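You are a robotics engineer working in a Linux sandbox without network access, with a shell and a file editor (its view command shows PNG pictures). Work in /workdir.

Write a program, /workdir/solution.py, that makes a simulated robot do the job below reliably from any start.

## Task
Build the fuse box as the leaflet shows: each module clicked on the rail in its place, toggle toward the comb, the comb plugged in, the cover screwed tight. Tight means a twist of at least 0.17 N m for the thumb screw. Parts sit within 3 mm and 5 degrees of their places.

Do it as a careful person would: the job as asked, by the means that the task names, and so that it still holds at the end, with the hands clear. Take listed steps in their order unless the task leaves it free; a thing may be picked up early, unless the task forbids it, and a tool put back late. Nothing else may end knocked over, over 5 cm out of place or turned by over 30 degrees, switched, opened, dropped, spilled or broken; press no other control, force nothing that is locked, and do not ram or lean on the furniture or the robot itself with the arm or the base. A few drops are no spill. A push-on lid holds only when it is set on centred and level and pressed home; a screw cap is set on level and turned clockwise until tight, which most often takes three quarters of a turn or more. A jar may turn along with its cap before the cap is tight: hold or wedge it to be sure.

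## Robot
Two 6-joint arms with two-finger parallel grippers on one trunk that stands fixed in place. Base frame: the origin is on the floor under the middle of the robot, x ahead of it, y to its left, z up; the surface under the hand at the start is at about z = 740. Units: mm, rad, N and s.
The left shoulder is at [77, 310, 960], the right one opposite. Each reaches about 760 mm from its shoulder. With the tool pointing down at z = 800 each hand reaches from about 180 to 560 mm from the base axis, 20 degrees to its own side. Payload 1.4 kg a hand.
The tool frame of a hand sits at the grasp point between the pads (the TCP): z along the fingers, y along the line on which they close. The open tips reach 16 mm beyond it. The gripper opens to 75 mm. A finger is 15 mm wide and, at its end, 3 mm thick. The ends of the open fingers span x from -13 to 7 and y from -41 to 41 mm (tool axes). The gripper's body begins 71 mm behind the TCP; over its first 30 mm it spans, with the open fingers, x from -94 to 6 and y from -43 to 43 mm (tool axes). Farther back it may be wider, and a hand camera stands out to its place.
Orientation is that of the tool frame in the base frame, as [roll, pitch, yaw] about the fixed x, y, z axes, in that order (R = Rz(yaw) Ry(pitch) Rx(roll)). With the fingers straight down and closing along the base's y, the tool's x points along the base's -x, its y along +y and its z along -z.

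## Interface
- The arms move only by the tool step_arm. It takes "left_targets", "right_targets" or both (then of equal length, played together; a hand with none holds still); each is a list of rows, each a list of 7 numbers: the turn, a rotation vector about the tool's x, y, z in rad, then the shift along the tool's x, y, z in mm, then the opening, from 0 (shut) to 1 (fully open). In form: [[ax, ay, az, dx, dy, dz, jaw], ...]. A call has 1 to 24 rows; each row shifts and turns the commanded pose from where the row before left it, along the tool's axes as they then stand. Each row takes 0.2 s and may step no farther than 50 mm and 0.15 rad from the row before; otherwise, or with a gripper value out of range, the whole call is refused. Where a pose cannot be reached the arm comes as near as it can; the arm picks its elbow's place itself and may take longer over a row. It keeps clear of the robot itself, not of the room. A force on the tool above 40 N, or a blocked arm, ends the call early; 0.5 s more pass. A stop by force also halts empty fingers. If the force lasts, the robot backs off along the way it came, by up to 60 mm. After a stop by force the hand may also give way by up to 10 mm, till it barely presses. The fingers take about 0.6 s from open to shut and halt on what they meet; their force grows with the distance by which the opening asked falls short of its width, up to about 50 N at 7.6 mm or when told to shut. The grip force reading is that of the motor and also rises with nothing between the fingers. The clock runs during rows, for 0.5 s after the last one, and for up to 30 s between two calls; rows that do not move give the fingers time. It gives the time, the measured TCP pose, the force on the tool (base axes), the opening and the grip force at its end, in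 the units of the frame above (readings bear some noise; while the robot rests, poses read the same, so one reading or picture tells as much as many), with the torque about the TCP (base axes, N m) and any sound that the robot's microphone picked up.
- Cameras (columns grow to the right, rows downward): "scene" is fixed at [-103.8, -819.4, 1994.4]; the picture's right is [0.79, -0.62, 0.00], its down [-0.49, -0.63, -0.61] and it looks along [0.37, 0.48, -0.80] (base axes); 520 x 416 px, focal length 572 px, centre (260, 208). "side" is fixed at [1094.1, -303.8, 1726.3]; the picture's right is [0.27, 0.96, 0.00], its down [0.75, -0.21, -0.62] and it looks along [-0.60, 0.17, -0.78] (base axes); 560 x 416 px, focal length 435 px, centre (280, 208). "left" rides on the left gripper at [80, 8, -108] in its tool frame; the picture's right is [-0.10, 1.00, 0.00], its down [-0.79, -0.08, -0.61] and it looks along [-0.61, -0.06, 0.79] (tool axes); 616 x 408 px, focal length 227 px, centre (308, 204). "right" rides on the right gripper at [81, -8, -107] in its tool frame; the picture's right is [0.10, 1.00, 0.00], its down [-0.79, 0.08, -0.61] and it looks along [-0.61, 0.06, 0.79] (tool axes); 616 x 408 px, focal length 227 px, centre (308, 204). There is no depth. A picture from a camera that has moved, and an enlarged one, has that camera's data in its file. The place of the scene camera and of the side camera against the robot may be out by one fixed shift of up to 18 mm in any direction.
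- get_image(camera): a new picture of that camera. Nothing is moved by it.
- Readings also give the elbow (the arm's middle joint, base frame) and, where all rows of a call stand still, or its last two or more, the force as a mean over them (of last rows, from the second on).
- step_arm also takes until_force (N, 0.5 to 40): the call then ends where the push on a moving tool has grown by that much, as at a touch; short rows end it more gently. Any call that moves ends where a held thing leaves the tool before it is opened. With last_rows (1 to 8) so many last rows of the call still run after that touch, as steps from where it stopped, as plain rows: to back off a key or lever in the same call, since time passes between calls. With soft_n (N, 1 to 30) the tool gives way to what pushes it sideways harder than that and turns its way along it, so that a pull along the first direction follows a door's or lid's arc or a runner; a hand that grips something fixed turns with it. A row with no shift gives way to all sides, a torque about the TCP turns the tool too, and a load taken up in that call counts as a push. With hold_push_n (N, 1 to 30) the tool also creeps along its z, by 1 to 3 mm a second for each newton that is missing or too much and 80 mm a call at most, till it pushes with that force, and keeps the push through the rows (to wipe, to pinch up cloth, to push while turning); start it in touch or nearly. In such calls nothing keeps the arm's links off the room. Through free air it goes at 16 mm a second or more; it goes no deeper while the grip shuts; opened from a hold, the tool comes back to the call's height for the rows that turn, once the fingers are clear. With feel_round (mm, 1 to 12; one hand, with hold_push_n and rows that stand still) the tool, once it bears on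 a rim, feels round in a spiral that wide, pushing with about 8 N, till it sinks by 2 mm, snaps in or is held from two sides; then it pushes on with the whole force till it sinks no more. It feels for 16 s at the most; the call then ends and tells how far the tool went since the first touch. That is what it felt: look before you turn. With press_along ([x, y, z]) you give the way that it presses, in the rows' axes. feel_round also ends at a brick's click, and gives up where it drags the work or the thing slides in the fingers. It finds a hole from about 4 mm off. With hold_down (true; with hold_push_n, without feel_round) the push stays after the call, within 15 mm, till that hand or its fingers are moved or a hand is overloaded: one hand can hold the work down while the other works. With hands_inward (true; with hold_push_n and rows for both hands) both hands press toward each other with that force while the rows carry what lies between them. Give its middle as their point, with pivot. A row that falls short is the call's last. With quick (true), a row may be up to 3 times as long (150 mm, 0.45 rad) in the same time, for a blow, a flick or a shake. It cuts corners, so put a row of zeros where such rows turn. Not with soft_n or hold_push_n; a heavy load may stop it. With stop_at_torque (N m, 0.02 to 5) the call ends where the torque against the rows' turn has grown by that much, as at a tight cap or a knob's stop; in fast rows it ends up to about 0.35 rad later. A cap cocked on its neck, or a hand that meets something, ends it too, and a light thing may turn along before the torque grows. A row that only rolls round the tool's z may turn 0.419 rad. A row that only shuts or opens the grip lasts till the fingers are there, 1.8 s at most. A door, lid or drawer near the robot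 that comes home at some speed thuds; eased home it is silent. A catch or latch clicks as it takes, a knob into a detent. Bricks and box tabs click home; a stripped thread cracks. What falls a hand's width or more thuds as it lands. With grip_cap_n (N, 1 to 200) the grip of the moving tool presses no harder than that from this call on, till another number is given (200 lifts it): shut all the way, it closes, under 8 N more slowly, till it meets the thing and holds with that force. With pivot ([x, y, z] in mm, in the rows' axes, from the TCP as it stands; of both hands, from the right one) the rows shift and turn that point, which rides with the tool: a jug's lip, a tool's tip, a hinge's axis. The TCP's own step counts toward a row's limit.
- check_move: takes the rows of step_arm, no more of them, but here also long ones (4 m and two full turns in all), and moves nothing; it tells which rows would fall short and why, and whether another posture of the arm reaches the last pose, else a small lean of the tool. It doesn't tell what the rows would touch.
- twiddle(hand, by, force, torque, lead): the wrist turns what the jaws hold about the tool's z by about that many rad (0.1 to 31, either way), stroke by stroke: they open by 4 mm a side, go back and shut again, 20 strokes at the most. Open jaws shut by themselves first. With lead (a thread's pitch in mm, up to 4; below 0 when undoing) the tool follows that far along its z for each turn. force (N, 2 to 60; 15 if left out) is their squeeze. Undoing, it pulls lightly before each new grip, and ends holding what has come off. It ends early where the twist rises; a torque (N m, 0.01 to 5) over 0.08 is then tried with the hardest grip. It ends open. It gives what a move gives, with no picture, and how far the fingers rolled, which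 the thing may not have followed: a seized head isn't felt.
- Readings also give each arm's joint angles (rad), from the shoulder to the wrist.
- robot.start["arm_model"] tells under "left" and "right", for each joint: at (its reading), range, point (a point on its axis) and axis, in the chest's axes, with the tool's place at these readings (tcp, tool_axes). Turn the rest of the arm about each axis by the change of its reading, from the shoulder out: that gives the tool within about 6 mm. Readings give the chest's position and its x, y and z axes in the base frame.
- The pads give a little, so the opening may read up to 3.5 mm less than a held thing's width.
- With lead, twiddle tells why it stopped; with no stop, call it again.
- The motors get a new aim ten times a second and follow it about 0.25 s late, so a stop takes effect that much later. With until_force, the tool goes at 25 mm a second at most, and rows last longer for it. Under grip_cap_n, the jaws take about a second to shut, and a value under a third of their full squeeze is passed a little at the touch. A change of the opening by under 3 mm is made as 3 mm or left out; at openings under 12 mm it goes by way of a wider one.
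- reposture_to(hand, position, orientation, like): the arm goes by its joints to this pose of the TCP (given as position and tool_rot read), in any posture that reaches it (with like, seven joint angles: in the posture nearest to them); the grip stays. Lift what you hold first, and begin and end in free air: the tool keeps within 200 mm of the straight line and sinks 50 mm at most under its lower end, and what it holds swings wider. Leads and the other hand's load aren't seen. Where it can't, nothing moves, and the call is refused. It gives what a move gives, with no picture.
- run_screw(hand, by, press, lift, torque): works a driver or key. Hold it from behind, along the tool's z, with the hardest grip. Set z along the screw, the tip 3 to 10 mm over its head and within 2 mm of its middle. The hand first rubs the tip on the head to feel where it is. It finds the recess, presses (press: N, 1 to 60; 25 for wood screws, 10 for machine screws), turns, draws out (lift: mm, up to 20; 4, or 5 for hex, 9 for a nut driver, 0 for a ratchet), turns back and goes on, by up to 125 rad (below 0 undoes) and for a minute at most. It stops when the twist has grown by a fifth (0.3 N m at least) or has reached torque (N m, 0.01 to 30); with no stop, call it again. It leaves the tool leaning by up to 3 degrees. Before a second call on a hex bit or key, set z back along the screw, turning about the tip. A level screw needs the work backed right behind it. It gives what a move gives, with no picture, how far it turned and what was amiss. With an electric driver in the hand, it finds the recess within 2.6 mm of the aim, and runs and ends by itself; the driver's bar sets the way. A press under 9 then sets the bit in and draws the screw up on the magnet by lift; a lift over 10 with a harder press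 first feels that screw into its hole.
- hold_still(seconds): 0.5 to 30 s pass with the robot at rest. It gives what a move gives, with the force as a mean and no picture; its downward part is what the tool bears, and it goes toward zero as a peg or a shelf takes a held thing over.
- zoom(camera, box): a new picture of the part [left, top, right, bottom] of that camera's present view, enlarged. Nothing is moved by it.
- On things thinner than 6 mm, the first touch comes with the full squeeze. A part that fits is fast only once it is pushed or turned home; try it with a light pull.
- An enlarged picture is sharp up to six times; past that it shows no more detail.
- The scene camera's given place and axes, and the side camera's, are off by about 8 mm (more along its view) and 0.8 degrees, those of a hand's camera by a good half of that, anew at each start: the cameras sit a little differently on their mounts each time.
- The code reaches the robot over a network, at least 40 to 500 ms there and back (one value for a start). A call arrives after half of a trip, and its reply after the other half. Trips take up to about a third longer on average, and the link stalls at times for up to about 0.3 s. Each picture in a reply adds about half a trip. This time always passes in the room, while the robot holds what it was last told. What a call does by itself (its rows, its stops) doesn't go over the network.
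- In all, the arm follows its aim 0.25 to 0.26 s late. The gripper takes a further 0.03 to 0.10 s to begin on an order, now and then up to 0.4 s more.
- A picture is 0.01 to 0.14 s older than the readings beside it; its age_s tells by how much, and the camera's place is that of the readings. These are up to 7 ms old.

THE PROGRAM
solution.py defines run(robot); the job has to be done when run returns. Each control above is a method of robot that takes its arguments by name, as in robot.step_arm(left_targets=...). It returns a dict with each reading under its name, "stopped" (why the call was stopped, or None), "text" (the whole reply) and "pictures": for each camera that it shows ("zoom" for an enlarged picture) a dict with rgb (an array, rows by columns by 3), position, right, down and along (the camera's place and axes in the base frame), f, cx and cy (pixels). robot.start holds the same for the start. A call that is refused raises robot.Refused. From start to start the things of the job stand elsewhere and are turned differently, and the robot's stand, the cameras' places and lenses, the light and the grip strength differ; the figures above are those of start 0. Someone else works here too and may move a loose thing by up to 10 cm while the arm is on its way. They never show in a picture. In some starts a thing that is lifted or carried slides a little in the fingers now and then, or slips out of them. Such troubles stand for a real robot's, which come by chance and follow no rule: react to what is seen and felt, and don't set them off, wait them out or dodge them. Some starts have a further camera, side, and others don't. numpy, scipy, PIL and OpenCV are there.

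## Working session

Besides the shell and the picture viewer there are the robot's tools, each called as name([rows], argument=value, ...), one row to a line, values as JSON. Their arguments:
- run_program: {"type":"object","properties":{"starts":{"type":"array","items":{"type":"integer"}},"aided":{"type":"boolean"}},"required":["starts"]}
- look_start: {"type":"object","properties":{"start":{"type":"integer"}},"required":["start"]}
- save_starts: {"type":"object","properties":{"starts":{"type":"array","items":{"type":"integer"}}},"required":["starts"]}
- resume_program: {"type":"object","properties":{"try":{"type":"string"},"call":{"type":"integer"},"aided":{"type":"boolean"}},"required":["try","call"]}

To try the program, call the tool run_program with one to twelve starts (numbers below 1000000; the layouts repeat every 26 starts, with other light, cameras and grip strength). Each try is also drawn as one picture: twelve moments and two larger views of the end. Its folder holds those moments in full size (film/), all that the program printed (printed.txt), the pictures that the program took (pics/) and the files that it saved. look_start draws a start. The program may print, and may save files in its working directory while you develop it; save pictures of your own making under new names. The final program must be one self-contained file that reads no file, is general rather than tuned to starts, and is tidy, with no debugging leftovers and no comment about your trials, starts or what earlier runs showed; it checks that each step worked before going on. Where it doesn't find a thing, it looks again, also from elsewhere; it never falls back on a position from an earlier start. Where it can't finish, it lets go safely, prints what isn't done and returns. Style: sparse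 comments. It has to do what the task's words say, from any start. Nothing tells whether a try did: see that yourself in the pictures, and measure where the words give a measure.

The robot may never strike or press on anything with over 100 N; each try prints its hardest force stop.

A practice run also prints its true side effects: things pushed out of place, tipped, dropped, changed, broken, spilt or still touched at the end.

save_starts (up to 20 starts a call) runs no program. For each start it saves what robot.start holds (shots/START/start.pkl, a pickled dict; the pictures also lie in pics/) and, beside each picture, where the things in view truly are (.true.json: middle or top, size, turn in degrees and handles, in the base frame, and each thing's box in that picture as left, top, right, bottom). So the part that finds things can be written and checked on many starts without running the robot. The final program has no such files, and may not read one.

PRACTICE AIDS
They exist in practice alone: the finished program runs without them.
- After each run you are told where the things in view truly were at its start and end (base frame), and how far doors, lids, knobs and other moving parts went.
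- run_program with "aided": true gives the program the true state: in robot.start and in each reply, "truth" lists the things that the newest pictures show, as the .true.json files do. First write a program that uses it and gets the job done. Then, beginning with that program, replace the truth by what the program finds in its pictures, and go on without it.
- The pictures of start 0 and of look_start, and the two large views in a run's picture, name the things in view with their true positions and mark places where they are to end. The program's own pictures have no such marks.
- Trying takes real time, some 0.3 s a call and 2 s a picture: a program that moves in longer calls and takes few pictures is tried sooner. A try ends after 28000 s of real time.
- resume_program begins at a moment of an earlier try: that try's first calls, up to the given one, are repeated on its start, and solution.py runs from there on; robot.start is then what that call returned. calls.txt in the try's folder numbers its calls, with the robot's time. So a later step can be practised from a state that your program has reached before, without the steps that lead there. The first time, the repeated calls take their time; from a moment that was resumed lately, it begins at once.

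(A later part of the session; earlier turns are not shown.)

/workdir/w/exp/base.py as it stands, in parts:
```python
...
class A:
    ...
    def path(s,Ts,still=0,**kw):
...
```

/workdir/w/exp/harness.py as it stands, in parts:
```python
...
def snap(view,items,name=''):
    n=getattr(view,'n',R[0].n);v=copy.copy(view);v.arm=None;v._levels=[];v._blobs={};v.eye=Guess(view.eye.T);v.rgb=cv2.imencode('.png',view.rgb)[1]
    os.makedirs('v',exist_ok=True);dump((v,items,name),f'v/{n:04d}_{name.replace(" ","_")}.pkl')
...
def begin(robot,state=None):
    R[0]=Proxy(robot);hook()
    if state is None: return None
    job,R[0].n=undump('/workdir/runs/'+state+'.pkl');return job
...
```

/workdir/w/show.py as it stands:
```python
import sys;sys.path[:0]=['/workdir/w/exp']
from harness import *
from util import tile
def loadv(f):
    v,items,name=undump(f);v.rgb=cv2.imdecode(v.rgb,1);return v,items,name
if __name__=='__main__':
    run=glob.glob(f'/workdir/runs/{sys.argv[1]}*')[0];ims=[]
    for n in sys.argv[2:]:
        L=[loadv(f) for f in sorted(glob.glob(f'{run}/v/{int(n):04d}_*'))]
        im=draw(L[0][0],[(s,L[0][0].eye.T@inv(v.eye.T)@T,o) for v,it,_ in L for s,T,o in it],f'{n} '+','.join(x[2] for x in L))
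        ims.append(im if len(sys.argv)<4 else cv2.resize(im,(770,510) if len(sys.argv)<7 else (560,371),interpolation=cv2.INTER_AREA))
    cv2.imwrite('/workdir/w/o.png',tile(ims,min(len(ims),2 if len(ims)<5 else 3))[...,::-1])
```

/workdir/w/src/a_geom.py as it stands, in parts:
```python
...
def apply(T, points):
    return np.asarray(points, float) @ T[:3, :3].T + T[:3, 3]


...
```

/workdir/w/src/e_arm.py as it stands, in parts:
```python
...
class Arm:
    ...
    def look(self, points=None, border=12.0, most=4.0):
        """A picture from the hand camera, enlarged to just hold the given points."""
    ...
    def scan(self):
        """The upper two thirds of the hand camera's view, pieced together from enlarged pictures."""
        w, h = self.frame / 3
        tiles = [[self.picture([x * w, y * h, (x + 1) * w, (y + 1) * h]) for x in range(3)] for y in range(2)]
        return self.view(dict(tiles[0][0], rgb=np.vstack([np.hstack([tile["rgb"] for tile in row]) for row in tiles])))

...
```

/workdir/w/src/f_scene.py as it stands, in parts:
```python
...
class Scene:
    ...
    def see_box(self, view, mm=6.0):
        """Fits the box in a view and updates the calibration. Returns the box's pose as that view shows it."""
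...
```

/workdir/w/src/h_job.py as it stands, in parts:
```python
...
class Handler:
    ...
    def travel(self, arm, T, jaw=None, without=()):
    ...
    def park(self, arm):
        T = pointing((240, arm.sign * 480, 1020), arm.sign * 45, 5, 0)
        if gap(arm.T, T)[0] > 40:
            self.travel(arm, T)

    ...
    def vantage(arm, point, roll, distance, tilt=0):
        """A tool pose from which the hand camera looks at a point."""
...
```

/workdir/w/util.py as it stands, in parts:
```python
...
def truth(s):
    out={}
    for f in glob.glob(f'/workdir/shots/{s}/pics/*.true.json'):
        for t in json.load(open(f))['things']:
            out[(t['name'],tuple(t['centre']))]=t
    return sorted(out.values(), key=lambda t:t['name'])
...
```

run_program(starts=[13,0])

```text
start 13: the program crashed; ended at 133 s after 83 calls; force stops 0; side effects: none; picture: runs/017_start13/film.png
truly, at the start (base frame, mm): fuse box middle [595.0, -119.0, 785.0], turned -95.0 degrees; neutral bar middle [464.0, 429.0, 754.0], turned -134.0 degrees; earth bar middle [532.0, 151.0, 754.0], turned 26.0 degrees; busbar comb middle [358.0, -260.0, 749.0], turned -46.0 degrees; fuse box cover middle [618.0, -564.0, 785.0], turned 93.0 degrees; earth leakage module middle [689.0, 367.0, 766.0], turned 0.0 degrees; rail breaker middle [425.0, 208.0, 792.0], turned -90.0 degrees; rail breaker middle [425.0, 352.0, 792.0], turned -90.0 degrees; rail breaker middle [542.0, 256.0, 792.0], turned -90.0 degrees; rail breaker middle [542.0, 208.0, 792.0], turned -90.0 degrees; rail breaker middle [425.0, 304.0, 792.0], turned -90.0 degrees; rail breaker middle [425.0, 256.0, 792.0], turned -90.0 degrees; thumb screw middle [746.0, -350.0, 755.0], turned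 -153.0 degrees; thumb screw middle [425.0, -507.0, 767.0], turned -111.0 degrees; breaker board middle [520.0, 280.0, 749.0], turned -90.0 degrees; cover board middle [533.0, -471.0, 754.0], turned -82.0 degrees
truly, at the end (base frame, mm): fuse box middle [595.0, -119.0, 785.0], turned -95.0 degrees; neutral bar middle [464.0, 429.0, 754.0], turned -134.0 degrees; earth bar middle [532.0, 151.0, 754.0], turned 26.0 degrees; busbar comb middle [358.0, -260.0, 749.0], turned -46.0 degrees; fuse box cover middle [618.0, -564.0, 785.0], turned 93.0 degrees; earth leakage module middle [689.0, 367.0, 766.0], turned 0.0 degrees; rail breaker middle [425.0, 208.0, 792.0], turned -90.0 degrees; rail breaker middle [425.0, 352.0, 792.0], turned -90.0 degrees; rail breaker middle [542.0, 256.0, 792.0], turned -90.0 degrees; rail breaker middle [542.0, 208.0, 792.0], turned -90.0 degrees; rail breaker middle [425.0, 304.0, 792.0], turned -90.0 degrees; rail breaker middle [425.0, 256.0, 792.0], turned -90.0 degrees; thumb screw middle [746.0, -350.0, 755.0], turned -153.0 degrees; thumb screw middle [425.0, -507.0, 767.0], turned -111.0 degrees; fuse box leaflet middle [842.0, -52.0, 873.0], turned -86.0 degrees; breaker board middle [520.0, 280.0, 749.0], turned -90.0 degrees
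detect yellow breaker 0.48 1
[83] detect red breaker 0.47 1
[83] detect breaker board 0.43
[83] detect cover board 0.37
[83] track cover 0.57 [ 0.4 -0.1 -0.3] z 741.9
[83] track orange breaker 0.56 [-0.2  0.6  1.6] z 750.4
[83] track blue breaker 0.59 [-1.2  0.4  2.6] z 750.2
[83] track blue breaker 0.59 [-0.8 -0.6  2.3] z 750.5
[83] track yellow breaker 0.54 [-2.5  1.4  2.2] z 750.5
[83] track yellow breaker 0.58 [-1.1  0.9  2.4] z 750.6
[83] track red breaker 0.54 [-0.2  0.3  2.4] z 750.2
[83] detect blue bar 0.56 1
[83] detect green bar 0.52 2
[83] detect earth leakage module 0.51 3
[83] detect comb 0.35 11
[83] detect thumb screw 0.42 1
[83] detect thumb screw 0.31 15
[83]    box [ 595.9 -130.7  784.5] up [0. 0. 1.] yaw -96.36
[83]    breaker board [532.5 271.4 749. ] up [0. 0. 1.] yaw -91.5
[83]    cover board [ 521. -488.  754.] up [0. 0. 1.] yaw -84.16
[83]    blue bar [480.8 420.6 753.9] up [-0.  0.  1.] yaw 44.15
[83]    green bar [540.5 141.2 751.2] up [-0. -0.  1.] yaw 24.45
[83]    earth leakage module [702.8 353.7 764.9] up [ 1.  -0.1  0.1] yaw -2.5
[83]    orange breaker [434.2 202.  790.3] up [-0. -0.  1.] yaw -91.69
[83]    blue breaker [552.9 246.7 790.1] up [-0. -0.  1.] yaw -91.83
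[83]    blue breaker [440.2 344.9 790.2] up [-0. -0.  1.] yaw -91.51
[83]    yellow breaker [437.  298.3 790.5] up [-0. -0.  1.] yaw -91.81
[83]    yellow breaker [551.5 198.6 790.4] up [-0. -0.  1.] yaw -91.9
[83]    red breaker [435.6 250.1 790.2] up [-0. -0.  1.] yaw -91.71
[83]    comb [ 354.9 -266.   749.7] up [0. 1. 0.] yaw -48.03
[83]    cover [ 604.2 -582.9  785.7] up [0. 0. 1.] yaw 91.64
[83]    thumb screw [ 411.3 -518.9  773.4] up [ 0. -0.  1.] yaw 0.05
[83]    thumb screw [ 739.4 -366.9  755.2] up [ 0. -0. -1.] yaw -0.87
[83] == STATE survey
[83] box at [ 595.9 -130.7] -96.36 station [320.   0.]
[83] Traceback (most recent call last):
[83]   File "<frozen runpy>", line 203, in _run_module_as_main
[83]   File "<frozen runpy>", line 88, in _run_code
[83]   File "solution.py", line 6, in run
    J.station_box();mark(J,'station')
    ~~~~~~~~~~~~~^^
[83]   File "/workdir/w/src/h_job.py", line 312, in station_box
    self.drag_box(station)
    ~~~~~~~~~~~~~^^^^^^^^^
[83]   File "/workdir/w/src/h_job.py", line 278, in drag_box
    raise Trouble("found no way to take hold of the box")
[83] e_arm.Trouble: found no way to take hold of the box

start 0: the program ran to its end; ended at 464 s after 340 calls; force stops 0; side effects: fb bar0 is still touched; picture: runs/017_start0/film.png
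truly, at the start (base frame, mm): fuse box middle [613.0, -129.0, 785.0], turned -88.0 degrees; neutral bar middle [628.0, 413.0, 754.0], turned -138.0 degrees; earth bar middle [695.0, 91.0, 754.0], turned -92.0 degrees; busbar comb middle [425.0, -260.0, 756.0], turned -73.0 degrees; fuse box cover middle [596.0, -546.0, 785.0], turned -93.0 degrees; earth leakage module middle [581.0, 152.0, 766.0], turned -97.0 degrees; rail breaker middle [405.0, 229.0, 792.0], turned -97.0 degrees; rail breaker middle [422.0, 372.0, 792.0], turned -97.0 degrees; rail breaker middle [527.0, 263.0, 792.0], turned -97.0 degrees; rail breaker middle [521.0, 215.0, 792.0], turned -97.0 degrees; rail breaker middle [417.0, 324.0, 792.0], turned -97.0 degrees; rail breaker middle [411.0, 277.0, 792.0], turned -97.0 degrees; thumb screw middle [383.0, -149.0, 755.0], turned -94.0 degrees; thumb screw middle [314.0, -272.0, 755.0], turned 6.0 degrees; cover board middle [516.0, -450.0, 754.0], turned -93.0 degrees; breaker board middle [508.0, 289.0, 749.0], turned -97.0 degrees
truly, at the end (base frame, mm): fuse box middle [338.0, 2.0, 785.0], turned -91.0 degrees; neutral bar middle [620.0, 412.0, 795.0], turned -139.0 degrees; earth bar middle [695.0, 91.0, 754.0], turned -92.0 degrees; busbar comb middle [294.0, -363.0, 749.0], turned 59.0 degrees; fuse box cover middle [596.0, -546.0, 785.0], turned -93.0 degrees; earth leakage module middle [581.0, 152.0, 766.0], turned -97.0 degrees; rail breaker middle [405.0, 229.0, 792.0], turned -97.0 degrees; rail breaker middle [422.0, 372.0, 792.0], turned -97.0 degrees; rail breaker middle [527.0, 263.0, 792.0], turned -97.0 degrees; rail breaker middle [521.0, 215.0, 792.0], turned -97.0 degrees; rail breaker middle [417.0, 324.0,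 792.0], turned -97.0 degrees; rail breaker middle [411.0, 277.0, 792.0], turned -97.0 degrees; thumb screw middle [288.0, -465.0, 752.0], turned -11.0 degrees; thumb screw middle [314.0, -272.0, 755.0], turned 6.0 degrees; breaker board middle [508.0, 289.0, 749.0], turned -97.0 degrees; cover board middle [516.0, -450.0, 754.0], turned -93.0 degrees
140] track thumb screw 0.29 [-0.5  0.9  2. ] z 742.1
[148] detect thumb screw 0.41 2
[148] chain thumb screw [('right', np.float64(24.4), np.str_('stand'))]
[150] track thumb screw 0.39 [ 0.4  0.7 -1.8] z 741.9
[152] track thumb screw 0.24 [1.1 2.1 1.8] z 744.0
[160] detect thumb screw 0.42 1
[160] chain thumb screw [('right', np.float64(24.4), np.str_('stand'))]
[162] track thumb screw 0.39 [ 1.7  1.  -2.1] z 742.3
[164] track thumb screw 0.24 [1.7 1.5 0.9] z 743.4
[172] detect thumb screw 0.42 1
[172] chain thumb screw [('right', np.float64(24.4), np.str_('stand'))]
[174] track thumb screw 0.4 [3.2 1.8 0.3] z 745.3
[176] track thumb screw 0.29 [ 0.5  0.3 -2.3] z 743.0
[184] detect thumb screw 0.42 1
[184] chain thumb screw [('right', np.float64(24.4), np.str_('stand'))]
[186] track thumb screw 0.41 [ 0.5  0.1 -1.6] z 741.8
[188] track thumb screw 0.32 [ 1.7  1.9 -1.1] z 740.9
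[193] at grasp [ 0.1  0.1  0.2  0.  -0.1 -0.3]
[194] closed thumb screw 23.7 of 24.4
[197] held thumb screw 0.48 [-5.1  0.4  0. ] [30.6 59.2 -0.3]
[197] held thumb screw 0.46 [-0.1  0.1  0.1] [ 6.6  0.6 -0.7]
[197] chain thumb screw [('right', np.float64(24.4), np.str_('stand'))]
[200] held thumb screw 0.46 [ 0.2 -0.  -0.3] [ 1.  -0.6  0.8]
[200] held thumb screw 0.45 [-0.  0.  0.] [-0.3  0.   2.8]
[205] set down thumb screw -1.5 [ 1.3 -0.6  1.5 -0.1 -0.3 -0. ]
[211] track thumb screw 0.0 [17.1 -0.9  1.3] z 739.8
[218] detect thumb screw 0.14 3
[225] detect thumb screw 0.19 5
[233] detect thumb screw 0.18 6
[293] detect thumb screw 0.22 9
[293] box at [ 614.3 -118.9] -87.82 station [335.  20.]
[295] box right 0.6 off [-1.2  1.2  0.6] [7.1 2.9 2.4] surprise 0.8
[298] box wall 3.4
[307] box right 0.63 off [-3.6 -2.5  3.4] [11.2  9.6 -2.8] surprise 1.3
[307] box at [337.    4.3] -90.55 station [335.  20.]
[312] box left 0.69 off [ 2.5 -5.3  2.4] [-8.1  5.7 -2.6] surprise 1.2
[316] box wall 3.4
[325] box left 0.68 off [-1.3 -1.1  1.6] [-5.7  7.5 -6.6] surprise 0.7
[325] box at [334.    8.6] -90.94 station [335.  20.]
[325] == STATE station
[325] chain blue bar [('left', np.float64(11.9), np.str_('fit'))]
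[328] track blue bar 0.73 [-1.6 -3.5  1.5] z 737.1
[330] track blue bar 0.73 [-0.4 -0.3  0.4] z 737.4
[336] at grasp [ 0.1 -0.8 -0.3  0.1  0.1  0.1]
[337] closed blue bar 11.1 of 11.9
[340] held blue bar 0.79 [ 0.6  0.  -1.7] [1.8 0.8 8.7]
[340] held blue bar 0.79 [ 0. -0. -0.] [-0.1 -0.4  0.1]
[340] chain blue bar [('left', np.float64(11.9), np.str_('fit'))]
[340] == STATE bar in hand
```

```bash
cd /workdir/w; sed -n 20,75p ../runs/017_start0/printed.txt | cut -c1-150; python -c "
from util import *
for s in (13,17,25): print([(t['centre'],t['tilt'],t['size']) for t in truth(s) if 'screw' in t['name']])"; python show.py 017_start0 186 188 197 211
```

```text
[83] detect red breaker 0.44 1
[83] detect breaker board 0.43
[83] detect cover board 0.4
[83] track cover 0.55 [-0.4  1.8  0.9] z 743.0
[83] track orange breaker 0.56 [-0.2  0.4  1.7] z 750.8
[83] track blue breaker 0.55 [-0.7 -0.8  1.8] z 750.7
[83] track blue breaker 0.53 [-0.9  0.4  2.3] z 750.5
[83] track yellow breaker 0.54 [-0.8  0.6  2.1] z 751.1
[83] track yellow breaker 0.47 [-0.3  1.7  1.2] z 750.8
[83] track red breaker 0.51 [0.  0.  2.6] z 750.7
[83] detect blue bar 0.63 1
[83] detect green bar 0.47 1
[83] detect earth leakage module 0.51 2
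[83] detect comb 0.43 2
[83] detect thumb screw 0.42 2
[83] detect thumb screw 0.32 13
[83]    box [ 614.3 -118.9  784.5] up [0. 0. 1.] yaw -87.82
[83]    breaker board [505.5 300.4 749. ] up [0. 0. 1.] yaw -96.26
[83]    cover board [ 523.6 -443.1  754. ] up [0. 0. 1.] yaw -91.89
[83]    blue bar [623.4 428.7 749.8] up [0. 0. 1.] yaw 42.16
[83]    green bar [697.2 103.2 750.7] up [-0. -0.  1.] yaw 88.79
[83]    earth leakage module [578.  164.4 767. ] up [-1.   0.1  0.1] yaw 87.13
[83]    orange breaker [401.9 238.9 790.6] up [-0. -0.  1.] yaw -96.3
[83]    blue breaker [419.2 382.8 790.5] up [-0. -0.  1.] yaw -96.1
[83]    blue breaker [524.  273.9 790.4] up [-0. -0.  1.] yaw -96.49
[83]    yellow breaker [518.5 226.2 790.9] up [-0. -0.  1.] yaw -96.46
[83]    yellow breaker [413.8 334.7 790.7] up [-0. -0.  1.] yaw -96.01
[83]    red breaker [407.2 286.8 790.7] up [-0. -0.  1.] yaw -96.34
[83]    comb [ 429.8 -253.3  754.4] up [0.1 1.  0. ] yaw -72.06
[83]    cover [ 603.7 -540.2  786. ] up [-0. -0.  1.] yaw -91.87
[83]    thumb screw [ 383.1 -143.6  755.8] up [-0. -0.  1.] yaw 9.7
[83]    thumb screw [ 316.8 -265.   756.5] up [-0.   0.1  1. ] yaw 9.23
[83] == STATE survey
[83] box at [ 614.3 -118.9] -87.82 station [335.  20.]
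[83] chain comb [('right', np.float64(11.8), np.str_('stand'))]
[88] track comb 0.38 [-2.6  1.9  1.7] z 740.0
[90] track comb 0.36 [-0.1  0.1 -0.6] z 739.8
[93] at grasp [ 0.   0.2  0.1 -0.2  0.   0. ]
[94] closed comb 10.9 of 11.8
[97] held comb 0.51 [-0.3  0.  -0.4] [29.3 12.2  6.4]
[97] held comb 0.51 [ 0. -0. -0.] [0.7 0.3 0.6]
[97] chain comb [('right', np.float64(11.8), np.str_('stand'))]
[100] held comb 0.48 [-0.  -0.1 -0.3] [-11.1   7.7   2.1]
[100] held comb 0.48 [-0.   0.   0.3] [-2.4  0.1  0.9]
[105] set down comb -0.3 [ 1.8 -0.9  0.3 -0.4 -0.6 -0. ]
[111] track comb 0.43 [ 0.2 -1.2  0.6] z 740.0
[111] box at [ 614.3 -118.9] -87.82 station [335.  20.]
[111] chain thumb screw [('right', np.float64(24.4), np.str_('stand'))]
[114] track thumb screw 0.55 [-1.8  1.8  0.7] z 741.5
[116] track thumb screw 0.3 [1.4 1.4 0.9] z 742.5
[124] detect thumb screw 0.42 1
[124] chain thumb screw [('right', np.float64(24.4), np.str_('stand'))]
[126] track thumb screw 0.33 [ 4.6  1.9 -3.7] z 740.5
[128] track thumb screw 0.3 [-0.7  0.9  1.5] z 742.1
[136] detect thumb screw 0.41 1
[136] chain thumb screw [('right', np.float64(24.4), np.str_('stand'))]
[([746.0, -350.0, 755.0], 180, [25.0, 25.0, 30.0]), ([425.0, -507.0, 767.0], 0, [25.0, 25.0, 30.0])]
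[([461.0, -275.0, 755.0], 0, [25.0, 25.0, 30.0]), ([539.0, -249.0, 755.0], 180, [25.0, 25.0, 30.0])]
[([474.0, -59.0, 755.0], 0, [25.0, 25.0, 30.0]), ([502.0, -302.0, 764.0], 90, [25.0, 25.0, 30.0])]
```

View /workdir/w/o.png

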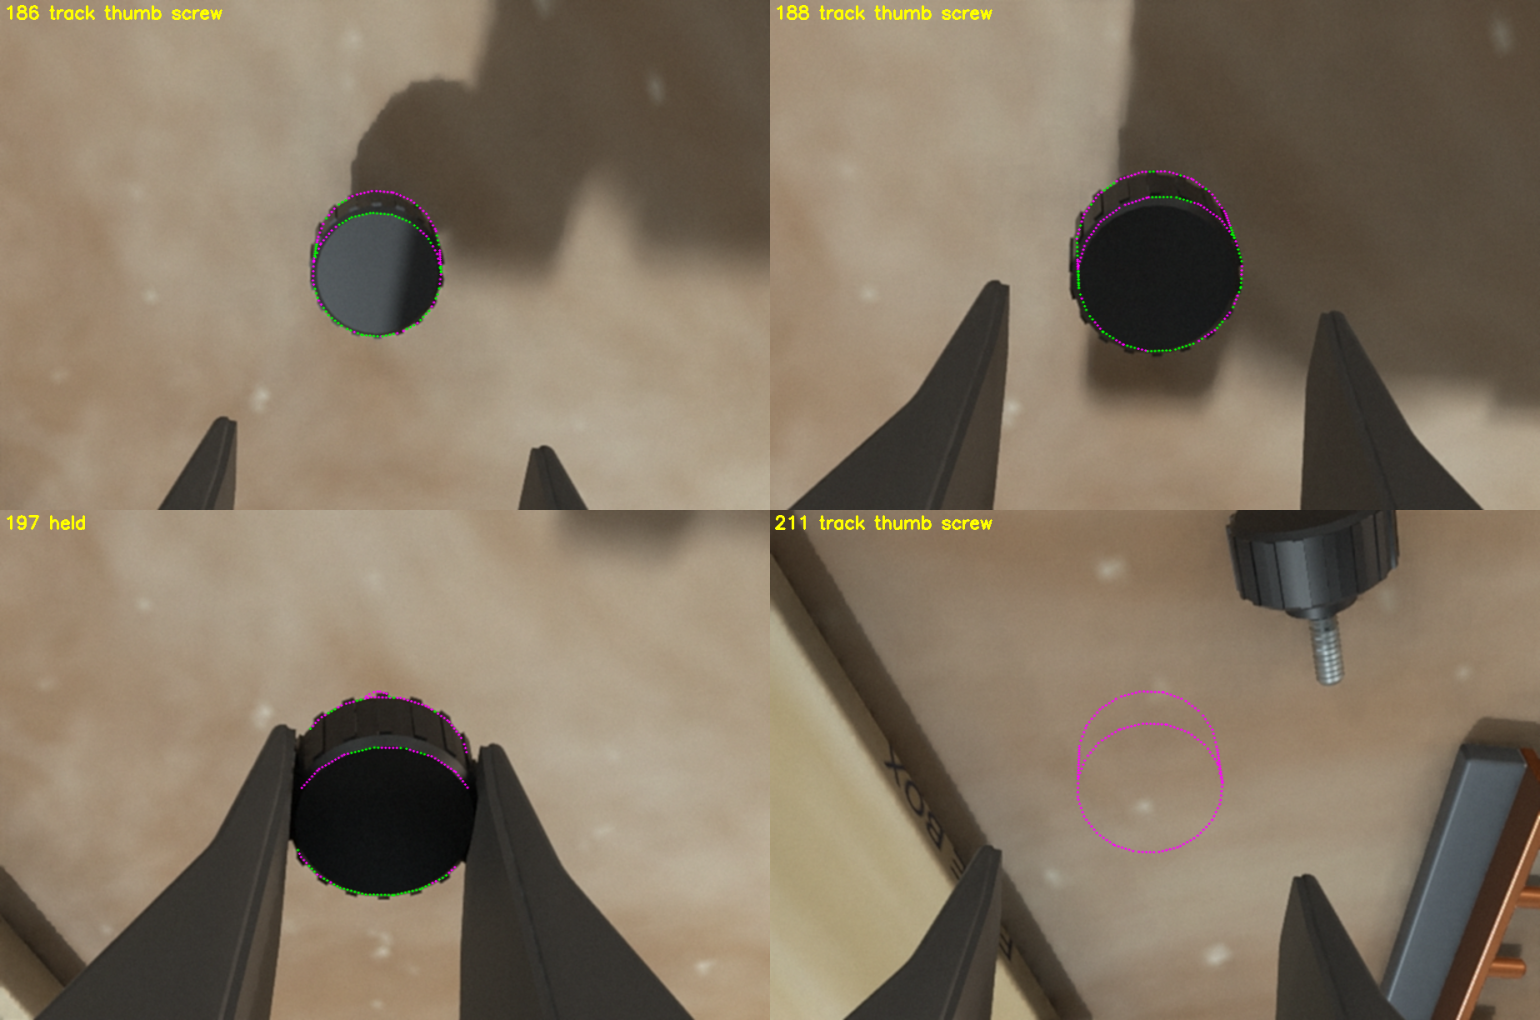

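```bash
cd /workdir; cat > solution.py <<'E'
import sys;sys.path[:0]=['/workdir/w/exp']
from harness import *
def run(robot):
    J=begin(robot,'017_start0/state325');S=J.scene;L,Rr=J.arms
    J.park(L)
    for k,p in enumerate((np.array([288,-465,752.]),np.array([314,-272,755.]))):
      for roll,d,tilt in ((0,200,0),(70,200,15),(-70,200,15),(120,200,25),(-120,200,25),(0,200,35)):
        try: J.travel(Rr,J.vantage(Rr,p,roll,d,tilt),75)
        except Trouble as e: print(e);continue
        v=Rr.look(p[None],32,6);snap(v,[],f'screw{k}')
    J.park(Rr)
    for loc,roll,d,tilt in (((0,0,20),0,260,0),((0,0,20),90,260,0),((0,0,20),-60,260,10),((-46,58,20),80,200,0),((46,58,20),-70,200,0),((46,58,20),110,200,0),((-46,0,20),0,200,0),((50,-10,20),30,200,0),((0,0,20),140,230,0)):
        try: J.travel(L,J.vantage(L,apply(S.box.T,loc),roll,d,tilt),10)
        except Trouble as e: print(e);continue
        v=L.scan();S.see_box(v)
E
```

```text
(no output)
```

resume_program(try="017_start0", call=325)

```text
start 0: the program ran to its end; ended at 648 s after 113 calls; force stops 0; side effects: none; picture: runs/018_start0/film.png
truly, at the start (base frame, mm): fuse box middle [613.0, -129.0, 785.0], turned -88.0 degrees; neutral bar middle [628.0, 413.0, 754.0], turned -138.0 degrees; earth bar middle [695.0, 91.0, 754.0], turned -92.0 degrees; busbar comb middle [425.0, -260.0, 756.0], turned -73.0 degrees; fuse box cover middle [596.0, -546.0, 785.0], turned -93.0 degrees; earth leakage module middle [581.0, 152.0, 766.0], turned -97.0 degrees; rail breaker middle [405.0, 229.0, 792.0], turned -97.0 degrees; rail breaker middle [422.0, 372.0, 792.0], turned -97.0 degrees; rail breaker middle [527.0, 263.0, 792.0], turned -97.0 degrees; rail breaker middle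 [521.0, 215.0, 792.0], turned -97.0 degrees; rail breaker middle [417.0, 324.0, 792.0], turned -97.0 degrees; rail breaker middle [411.0, 277.0, 792.0], turned -97.0 degrees; thumb screw middle [383.0, -149.0, 755.0], turned -94.0 degrees; thumb screw middle [314.0, -272.0, 755.0], turned 6.0 degrees; cover board middle [516.0, -450.0, 754.0], turned -93.0 degrees; breaker board middle [508.0, 289.0, 749.0], turned -97.0 degrees
truly, at the end (base frame, mm): fuse box middle [338.0, 2.0, 785.0], turned -91.0 degrees; neutral bar middle [628.0, 413.0, 754.0], turned -138.0 degrees; earth bar middle [695.0, 91.0, 754.0], turned -92.0 degrees; busbar comb middle [294.0, -363.0, 749.0], turned 59.0 degrees; fuse box cover middle [596.0, -546.0, 785.0], turned -93.0 degrees; earth leakage module middle [581.0, 152.0, 766.0], turned -97.0 degrees; rail breaker middle [405.0, 229.0, 792.0], turned -97.0 degrees; rail breaker middle [422.0, 372.0, 792.0], turned -97.0 degrees; rail breaker middle [527.0, 263.0, 792.0], turned -97.0 degrees; rail breaker middle [521.0, 215.0, 792.0], turned -97.0 degrees; rail breaker middle [417.0, 324.0, 792.0], turned -97.0 degrees; rail breaker middle [411.0, 277.0, 792.0], turned -97.0 degrees; thumb screw middle [288.0, -465.0, 752.0], turned -11.0 degrees; thumb screw middle [314.0, -272.0, 755.0], turned 6.0 degrees; breaker board middle [508.0, 289.0, 749.0], turned -97.0 degrees
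[377] box left 0.59 off [ 2.2 -0.3  0.3] [-7.6  3.1 -0.5] surprise 1.1
[384] box left 0.57 off [ 0.7 -1.1 -0. ] [-0.6  5.   2.1] surprise 0.8
[392] box left 0.59 off [-0.7 -0.1  0.4] [-6.7  5.1  0.9] surprise 0.8
[400] box left 0.66 off [-1.5 -0.4 -0.4] [-4.7  2.3 -0.5] surprise 0.7
[408] box left 0.62 off [-0.4  0.9  1.2] [ 1.7  7.2 -0.2] surprise 0.9
[416] box left 0.55 off [ 0.9 -0.8  0.1] [-1.8 -2.  -0.4] surprise 0.4
[423] box left 0.61 off [-0.6 -0.3  0.6] [-4.   0.7  1.2] surprise 0.6
[430] box left 0.63 off [-0.8 -0.1  0.6] [-1.   2.   0.9] surprise 0.5
[438] box left 0.63 off [ 1.7 -0.4 -0. ] [ 0.9 10.9  6.3] surprise 1.5
```

```bash
cd /workdir/w; ls ../runs/018_start0/v; python show.py 018_start0 $(ls ../runs/018_start0/v | grep screw | cut -c1-4)
```

```text
0329_screw0.pkl
0331_screw0.pkl
0335_screw0.pkl
0339_screw0.pkl
0344_screw0.pkl
0347_screw0.pkl
0350_screw1.pkl
0352_screw1.pkl
0356_screw1.pkl
0360_screw1.pkl
0364_screw1.pkl
0367_screw1.pkl
0377_box.pkl
0384_box.pkl
0392_box.pkl
0400_box.pkl
0408_box.pkl
0416_box.pkl
0423_box.pkl
0430_box.pkl
0438_box.pkl
```

View /workdir/w/o.png

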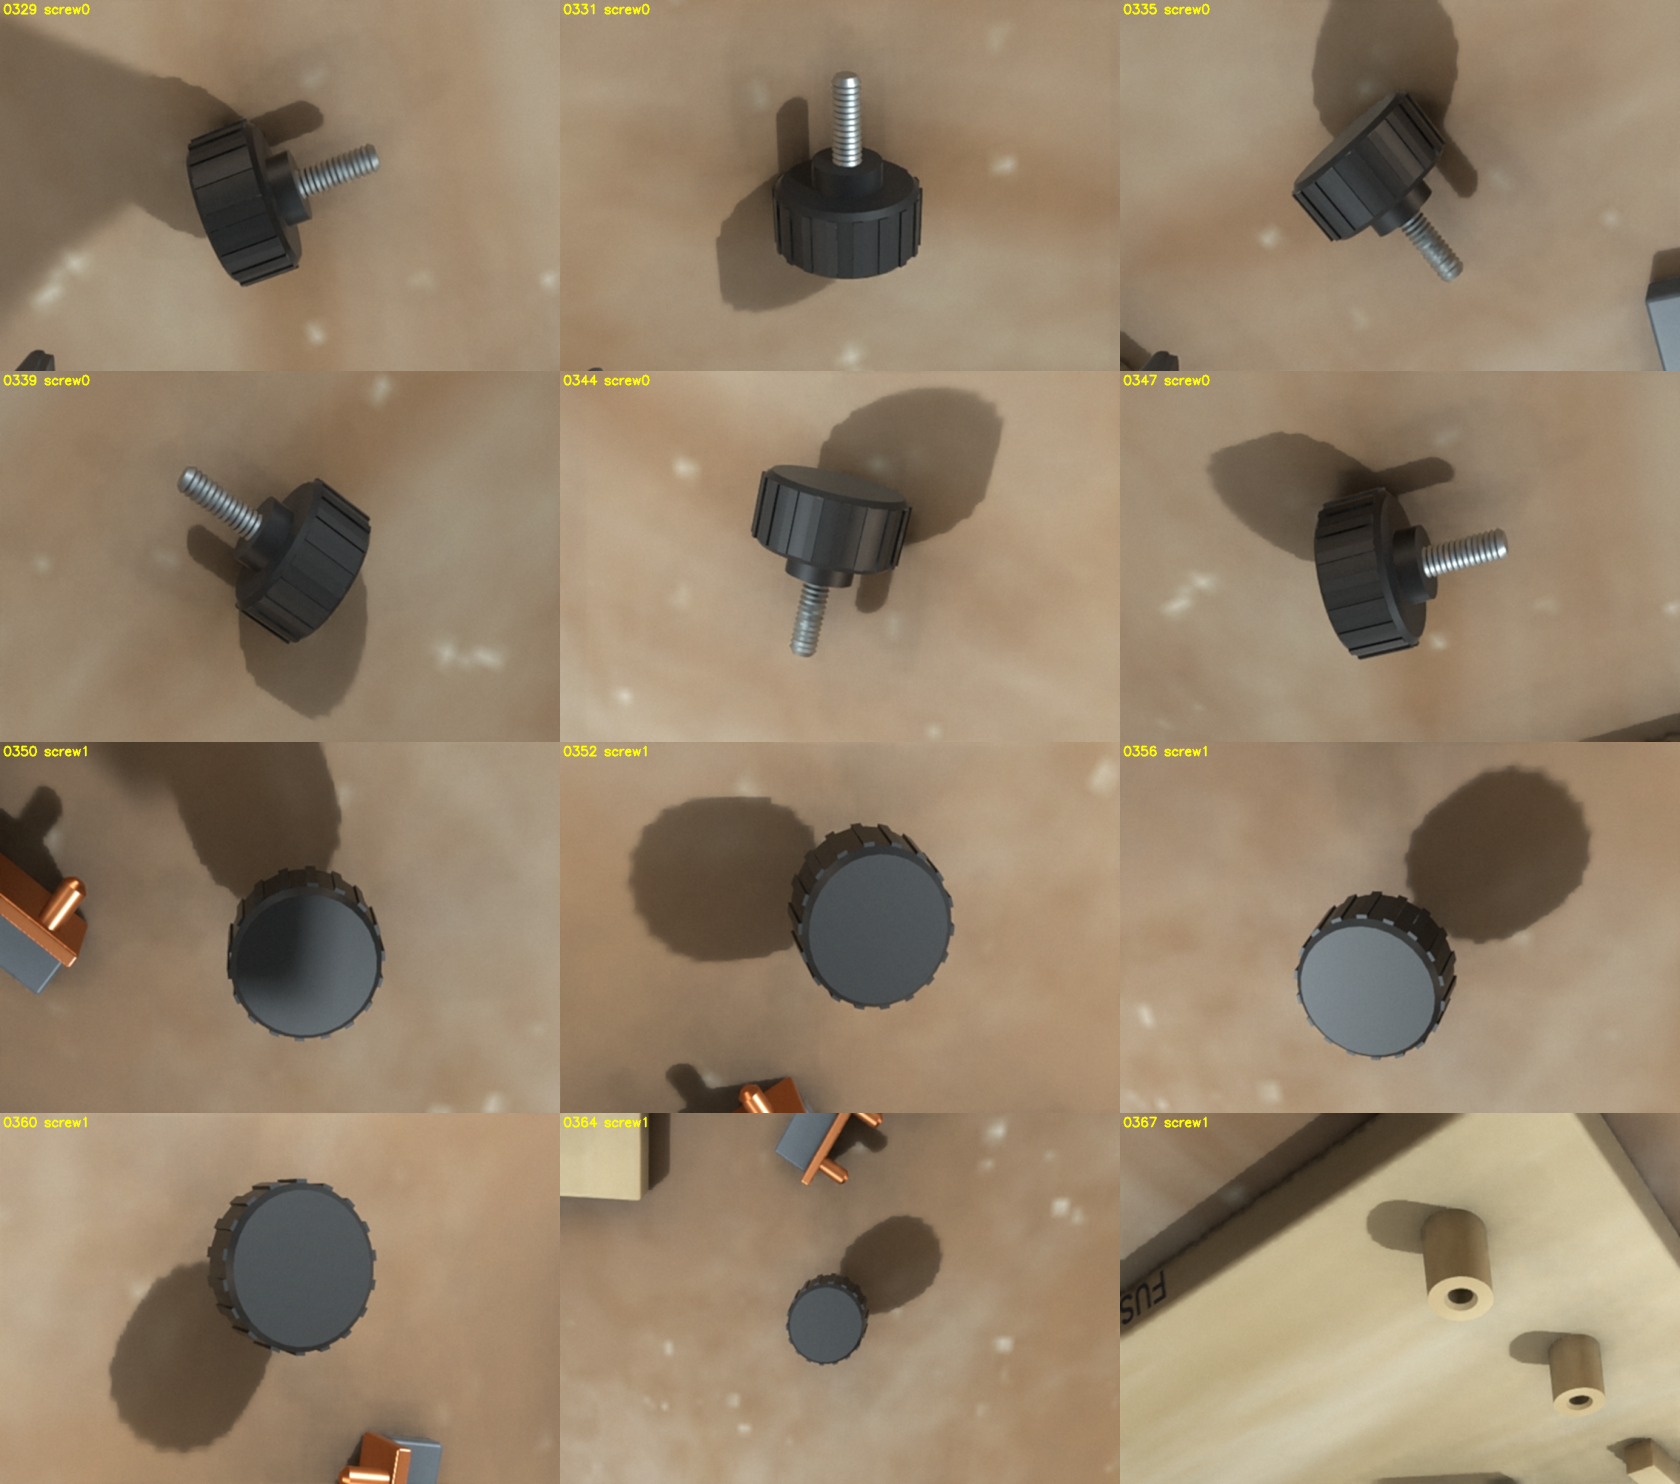

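```bash
cd /workdir/w; python show.py 018_start0 400; cat exp/t6.py | head -30
```

```text
from t4 import *
np.set_printoptions(precision=0)
NAME={'box':'fuse box','blue bar':'neutral bar','green bar':'earth bar','comb':'busbar comb','cover':'fuse box cover'}
def white(S,B):
    for a in S.arms:
        W=[]
        for v in B:
            if v.arm is a:
                P=apply(S.box.T,[(x,y,FLOOR) for x in range(-95,96,5) for y in(-60,-50,-40,15,22)]);uv=v.project(P);ok=v.inside(uv)&~v.hidden(apply(inv(v.eye.T),P),[])
                c=v.sample(uv[ok][:,None])[:,0];W.append(c[c.max(1)<240])
        W=np.median(np.vstack(W),0);a.gains=np.array([.96,1.005,1.035])*W.mean()/W
def report(S,th,T,b,extra=''):
    name=NAME.get(th.name,'rail breaker' if th.name.endswith('breaker') else th.name);L=[t for t in T if t['name']==name]
    if th.T is None: return f'{th.name} MISSING'
    if not L: return ''
    P=tpose(b)@inv(S.box.T)@th.T;m=apply(P,th.shape.middle);t=min(L,key=lambda t:np.linalg.norm(m-t['centre']));e=m-t['centre'];tilt=angle_between(P[:3,2],Z)/DEG
    dy=wrap(heading(P[:3,0])-t['yaw']*DEG)/DEG
    if len(th.spins)==2: dy=(dy+90)%180-90
    if len(th.spins)>2 or th is S.module: dy=0
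    bad=np.linalg.norm(e[:2])>16 or abs(e[2])>5 or abs(tilt-t['tilt'])>6 or abs(dy)>6
    return f'{th.name} {e} tilt {tilt:.0f}/{t["tilt"]} dyaw {dy:.0f} {extra}' if bad else ''
if __name__=='__main__':
  for s in [int(x) for x in sys.argv[1:]] or STARTS:
    S,V,B,T,b=calib(s);white(S,B);t0=time.time();sc=[];out=[]
    for v in V: v.balance(v.arm.gains)
    for th in [S.cover]+S.breakers+S.boards+S.bars+[S.module,S.comb]+S.screws:
        t1=time.time()
        with contextlib.redirect_stdout(io.StringIO()):
            k=S.detect(V,th,th.rests[:1] if th in S.breakers else None,np.array([*np.mean([t.middle for t in S.breakers if t.T is not None],0)[:2],752]) if th is S.boards[0] else None)
        sc.append(f'{k*100:.0f}/{time.time()-t1:.0f}');out.append(report(S,th,T,b,f'score {k:.2f}'))
```

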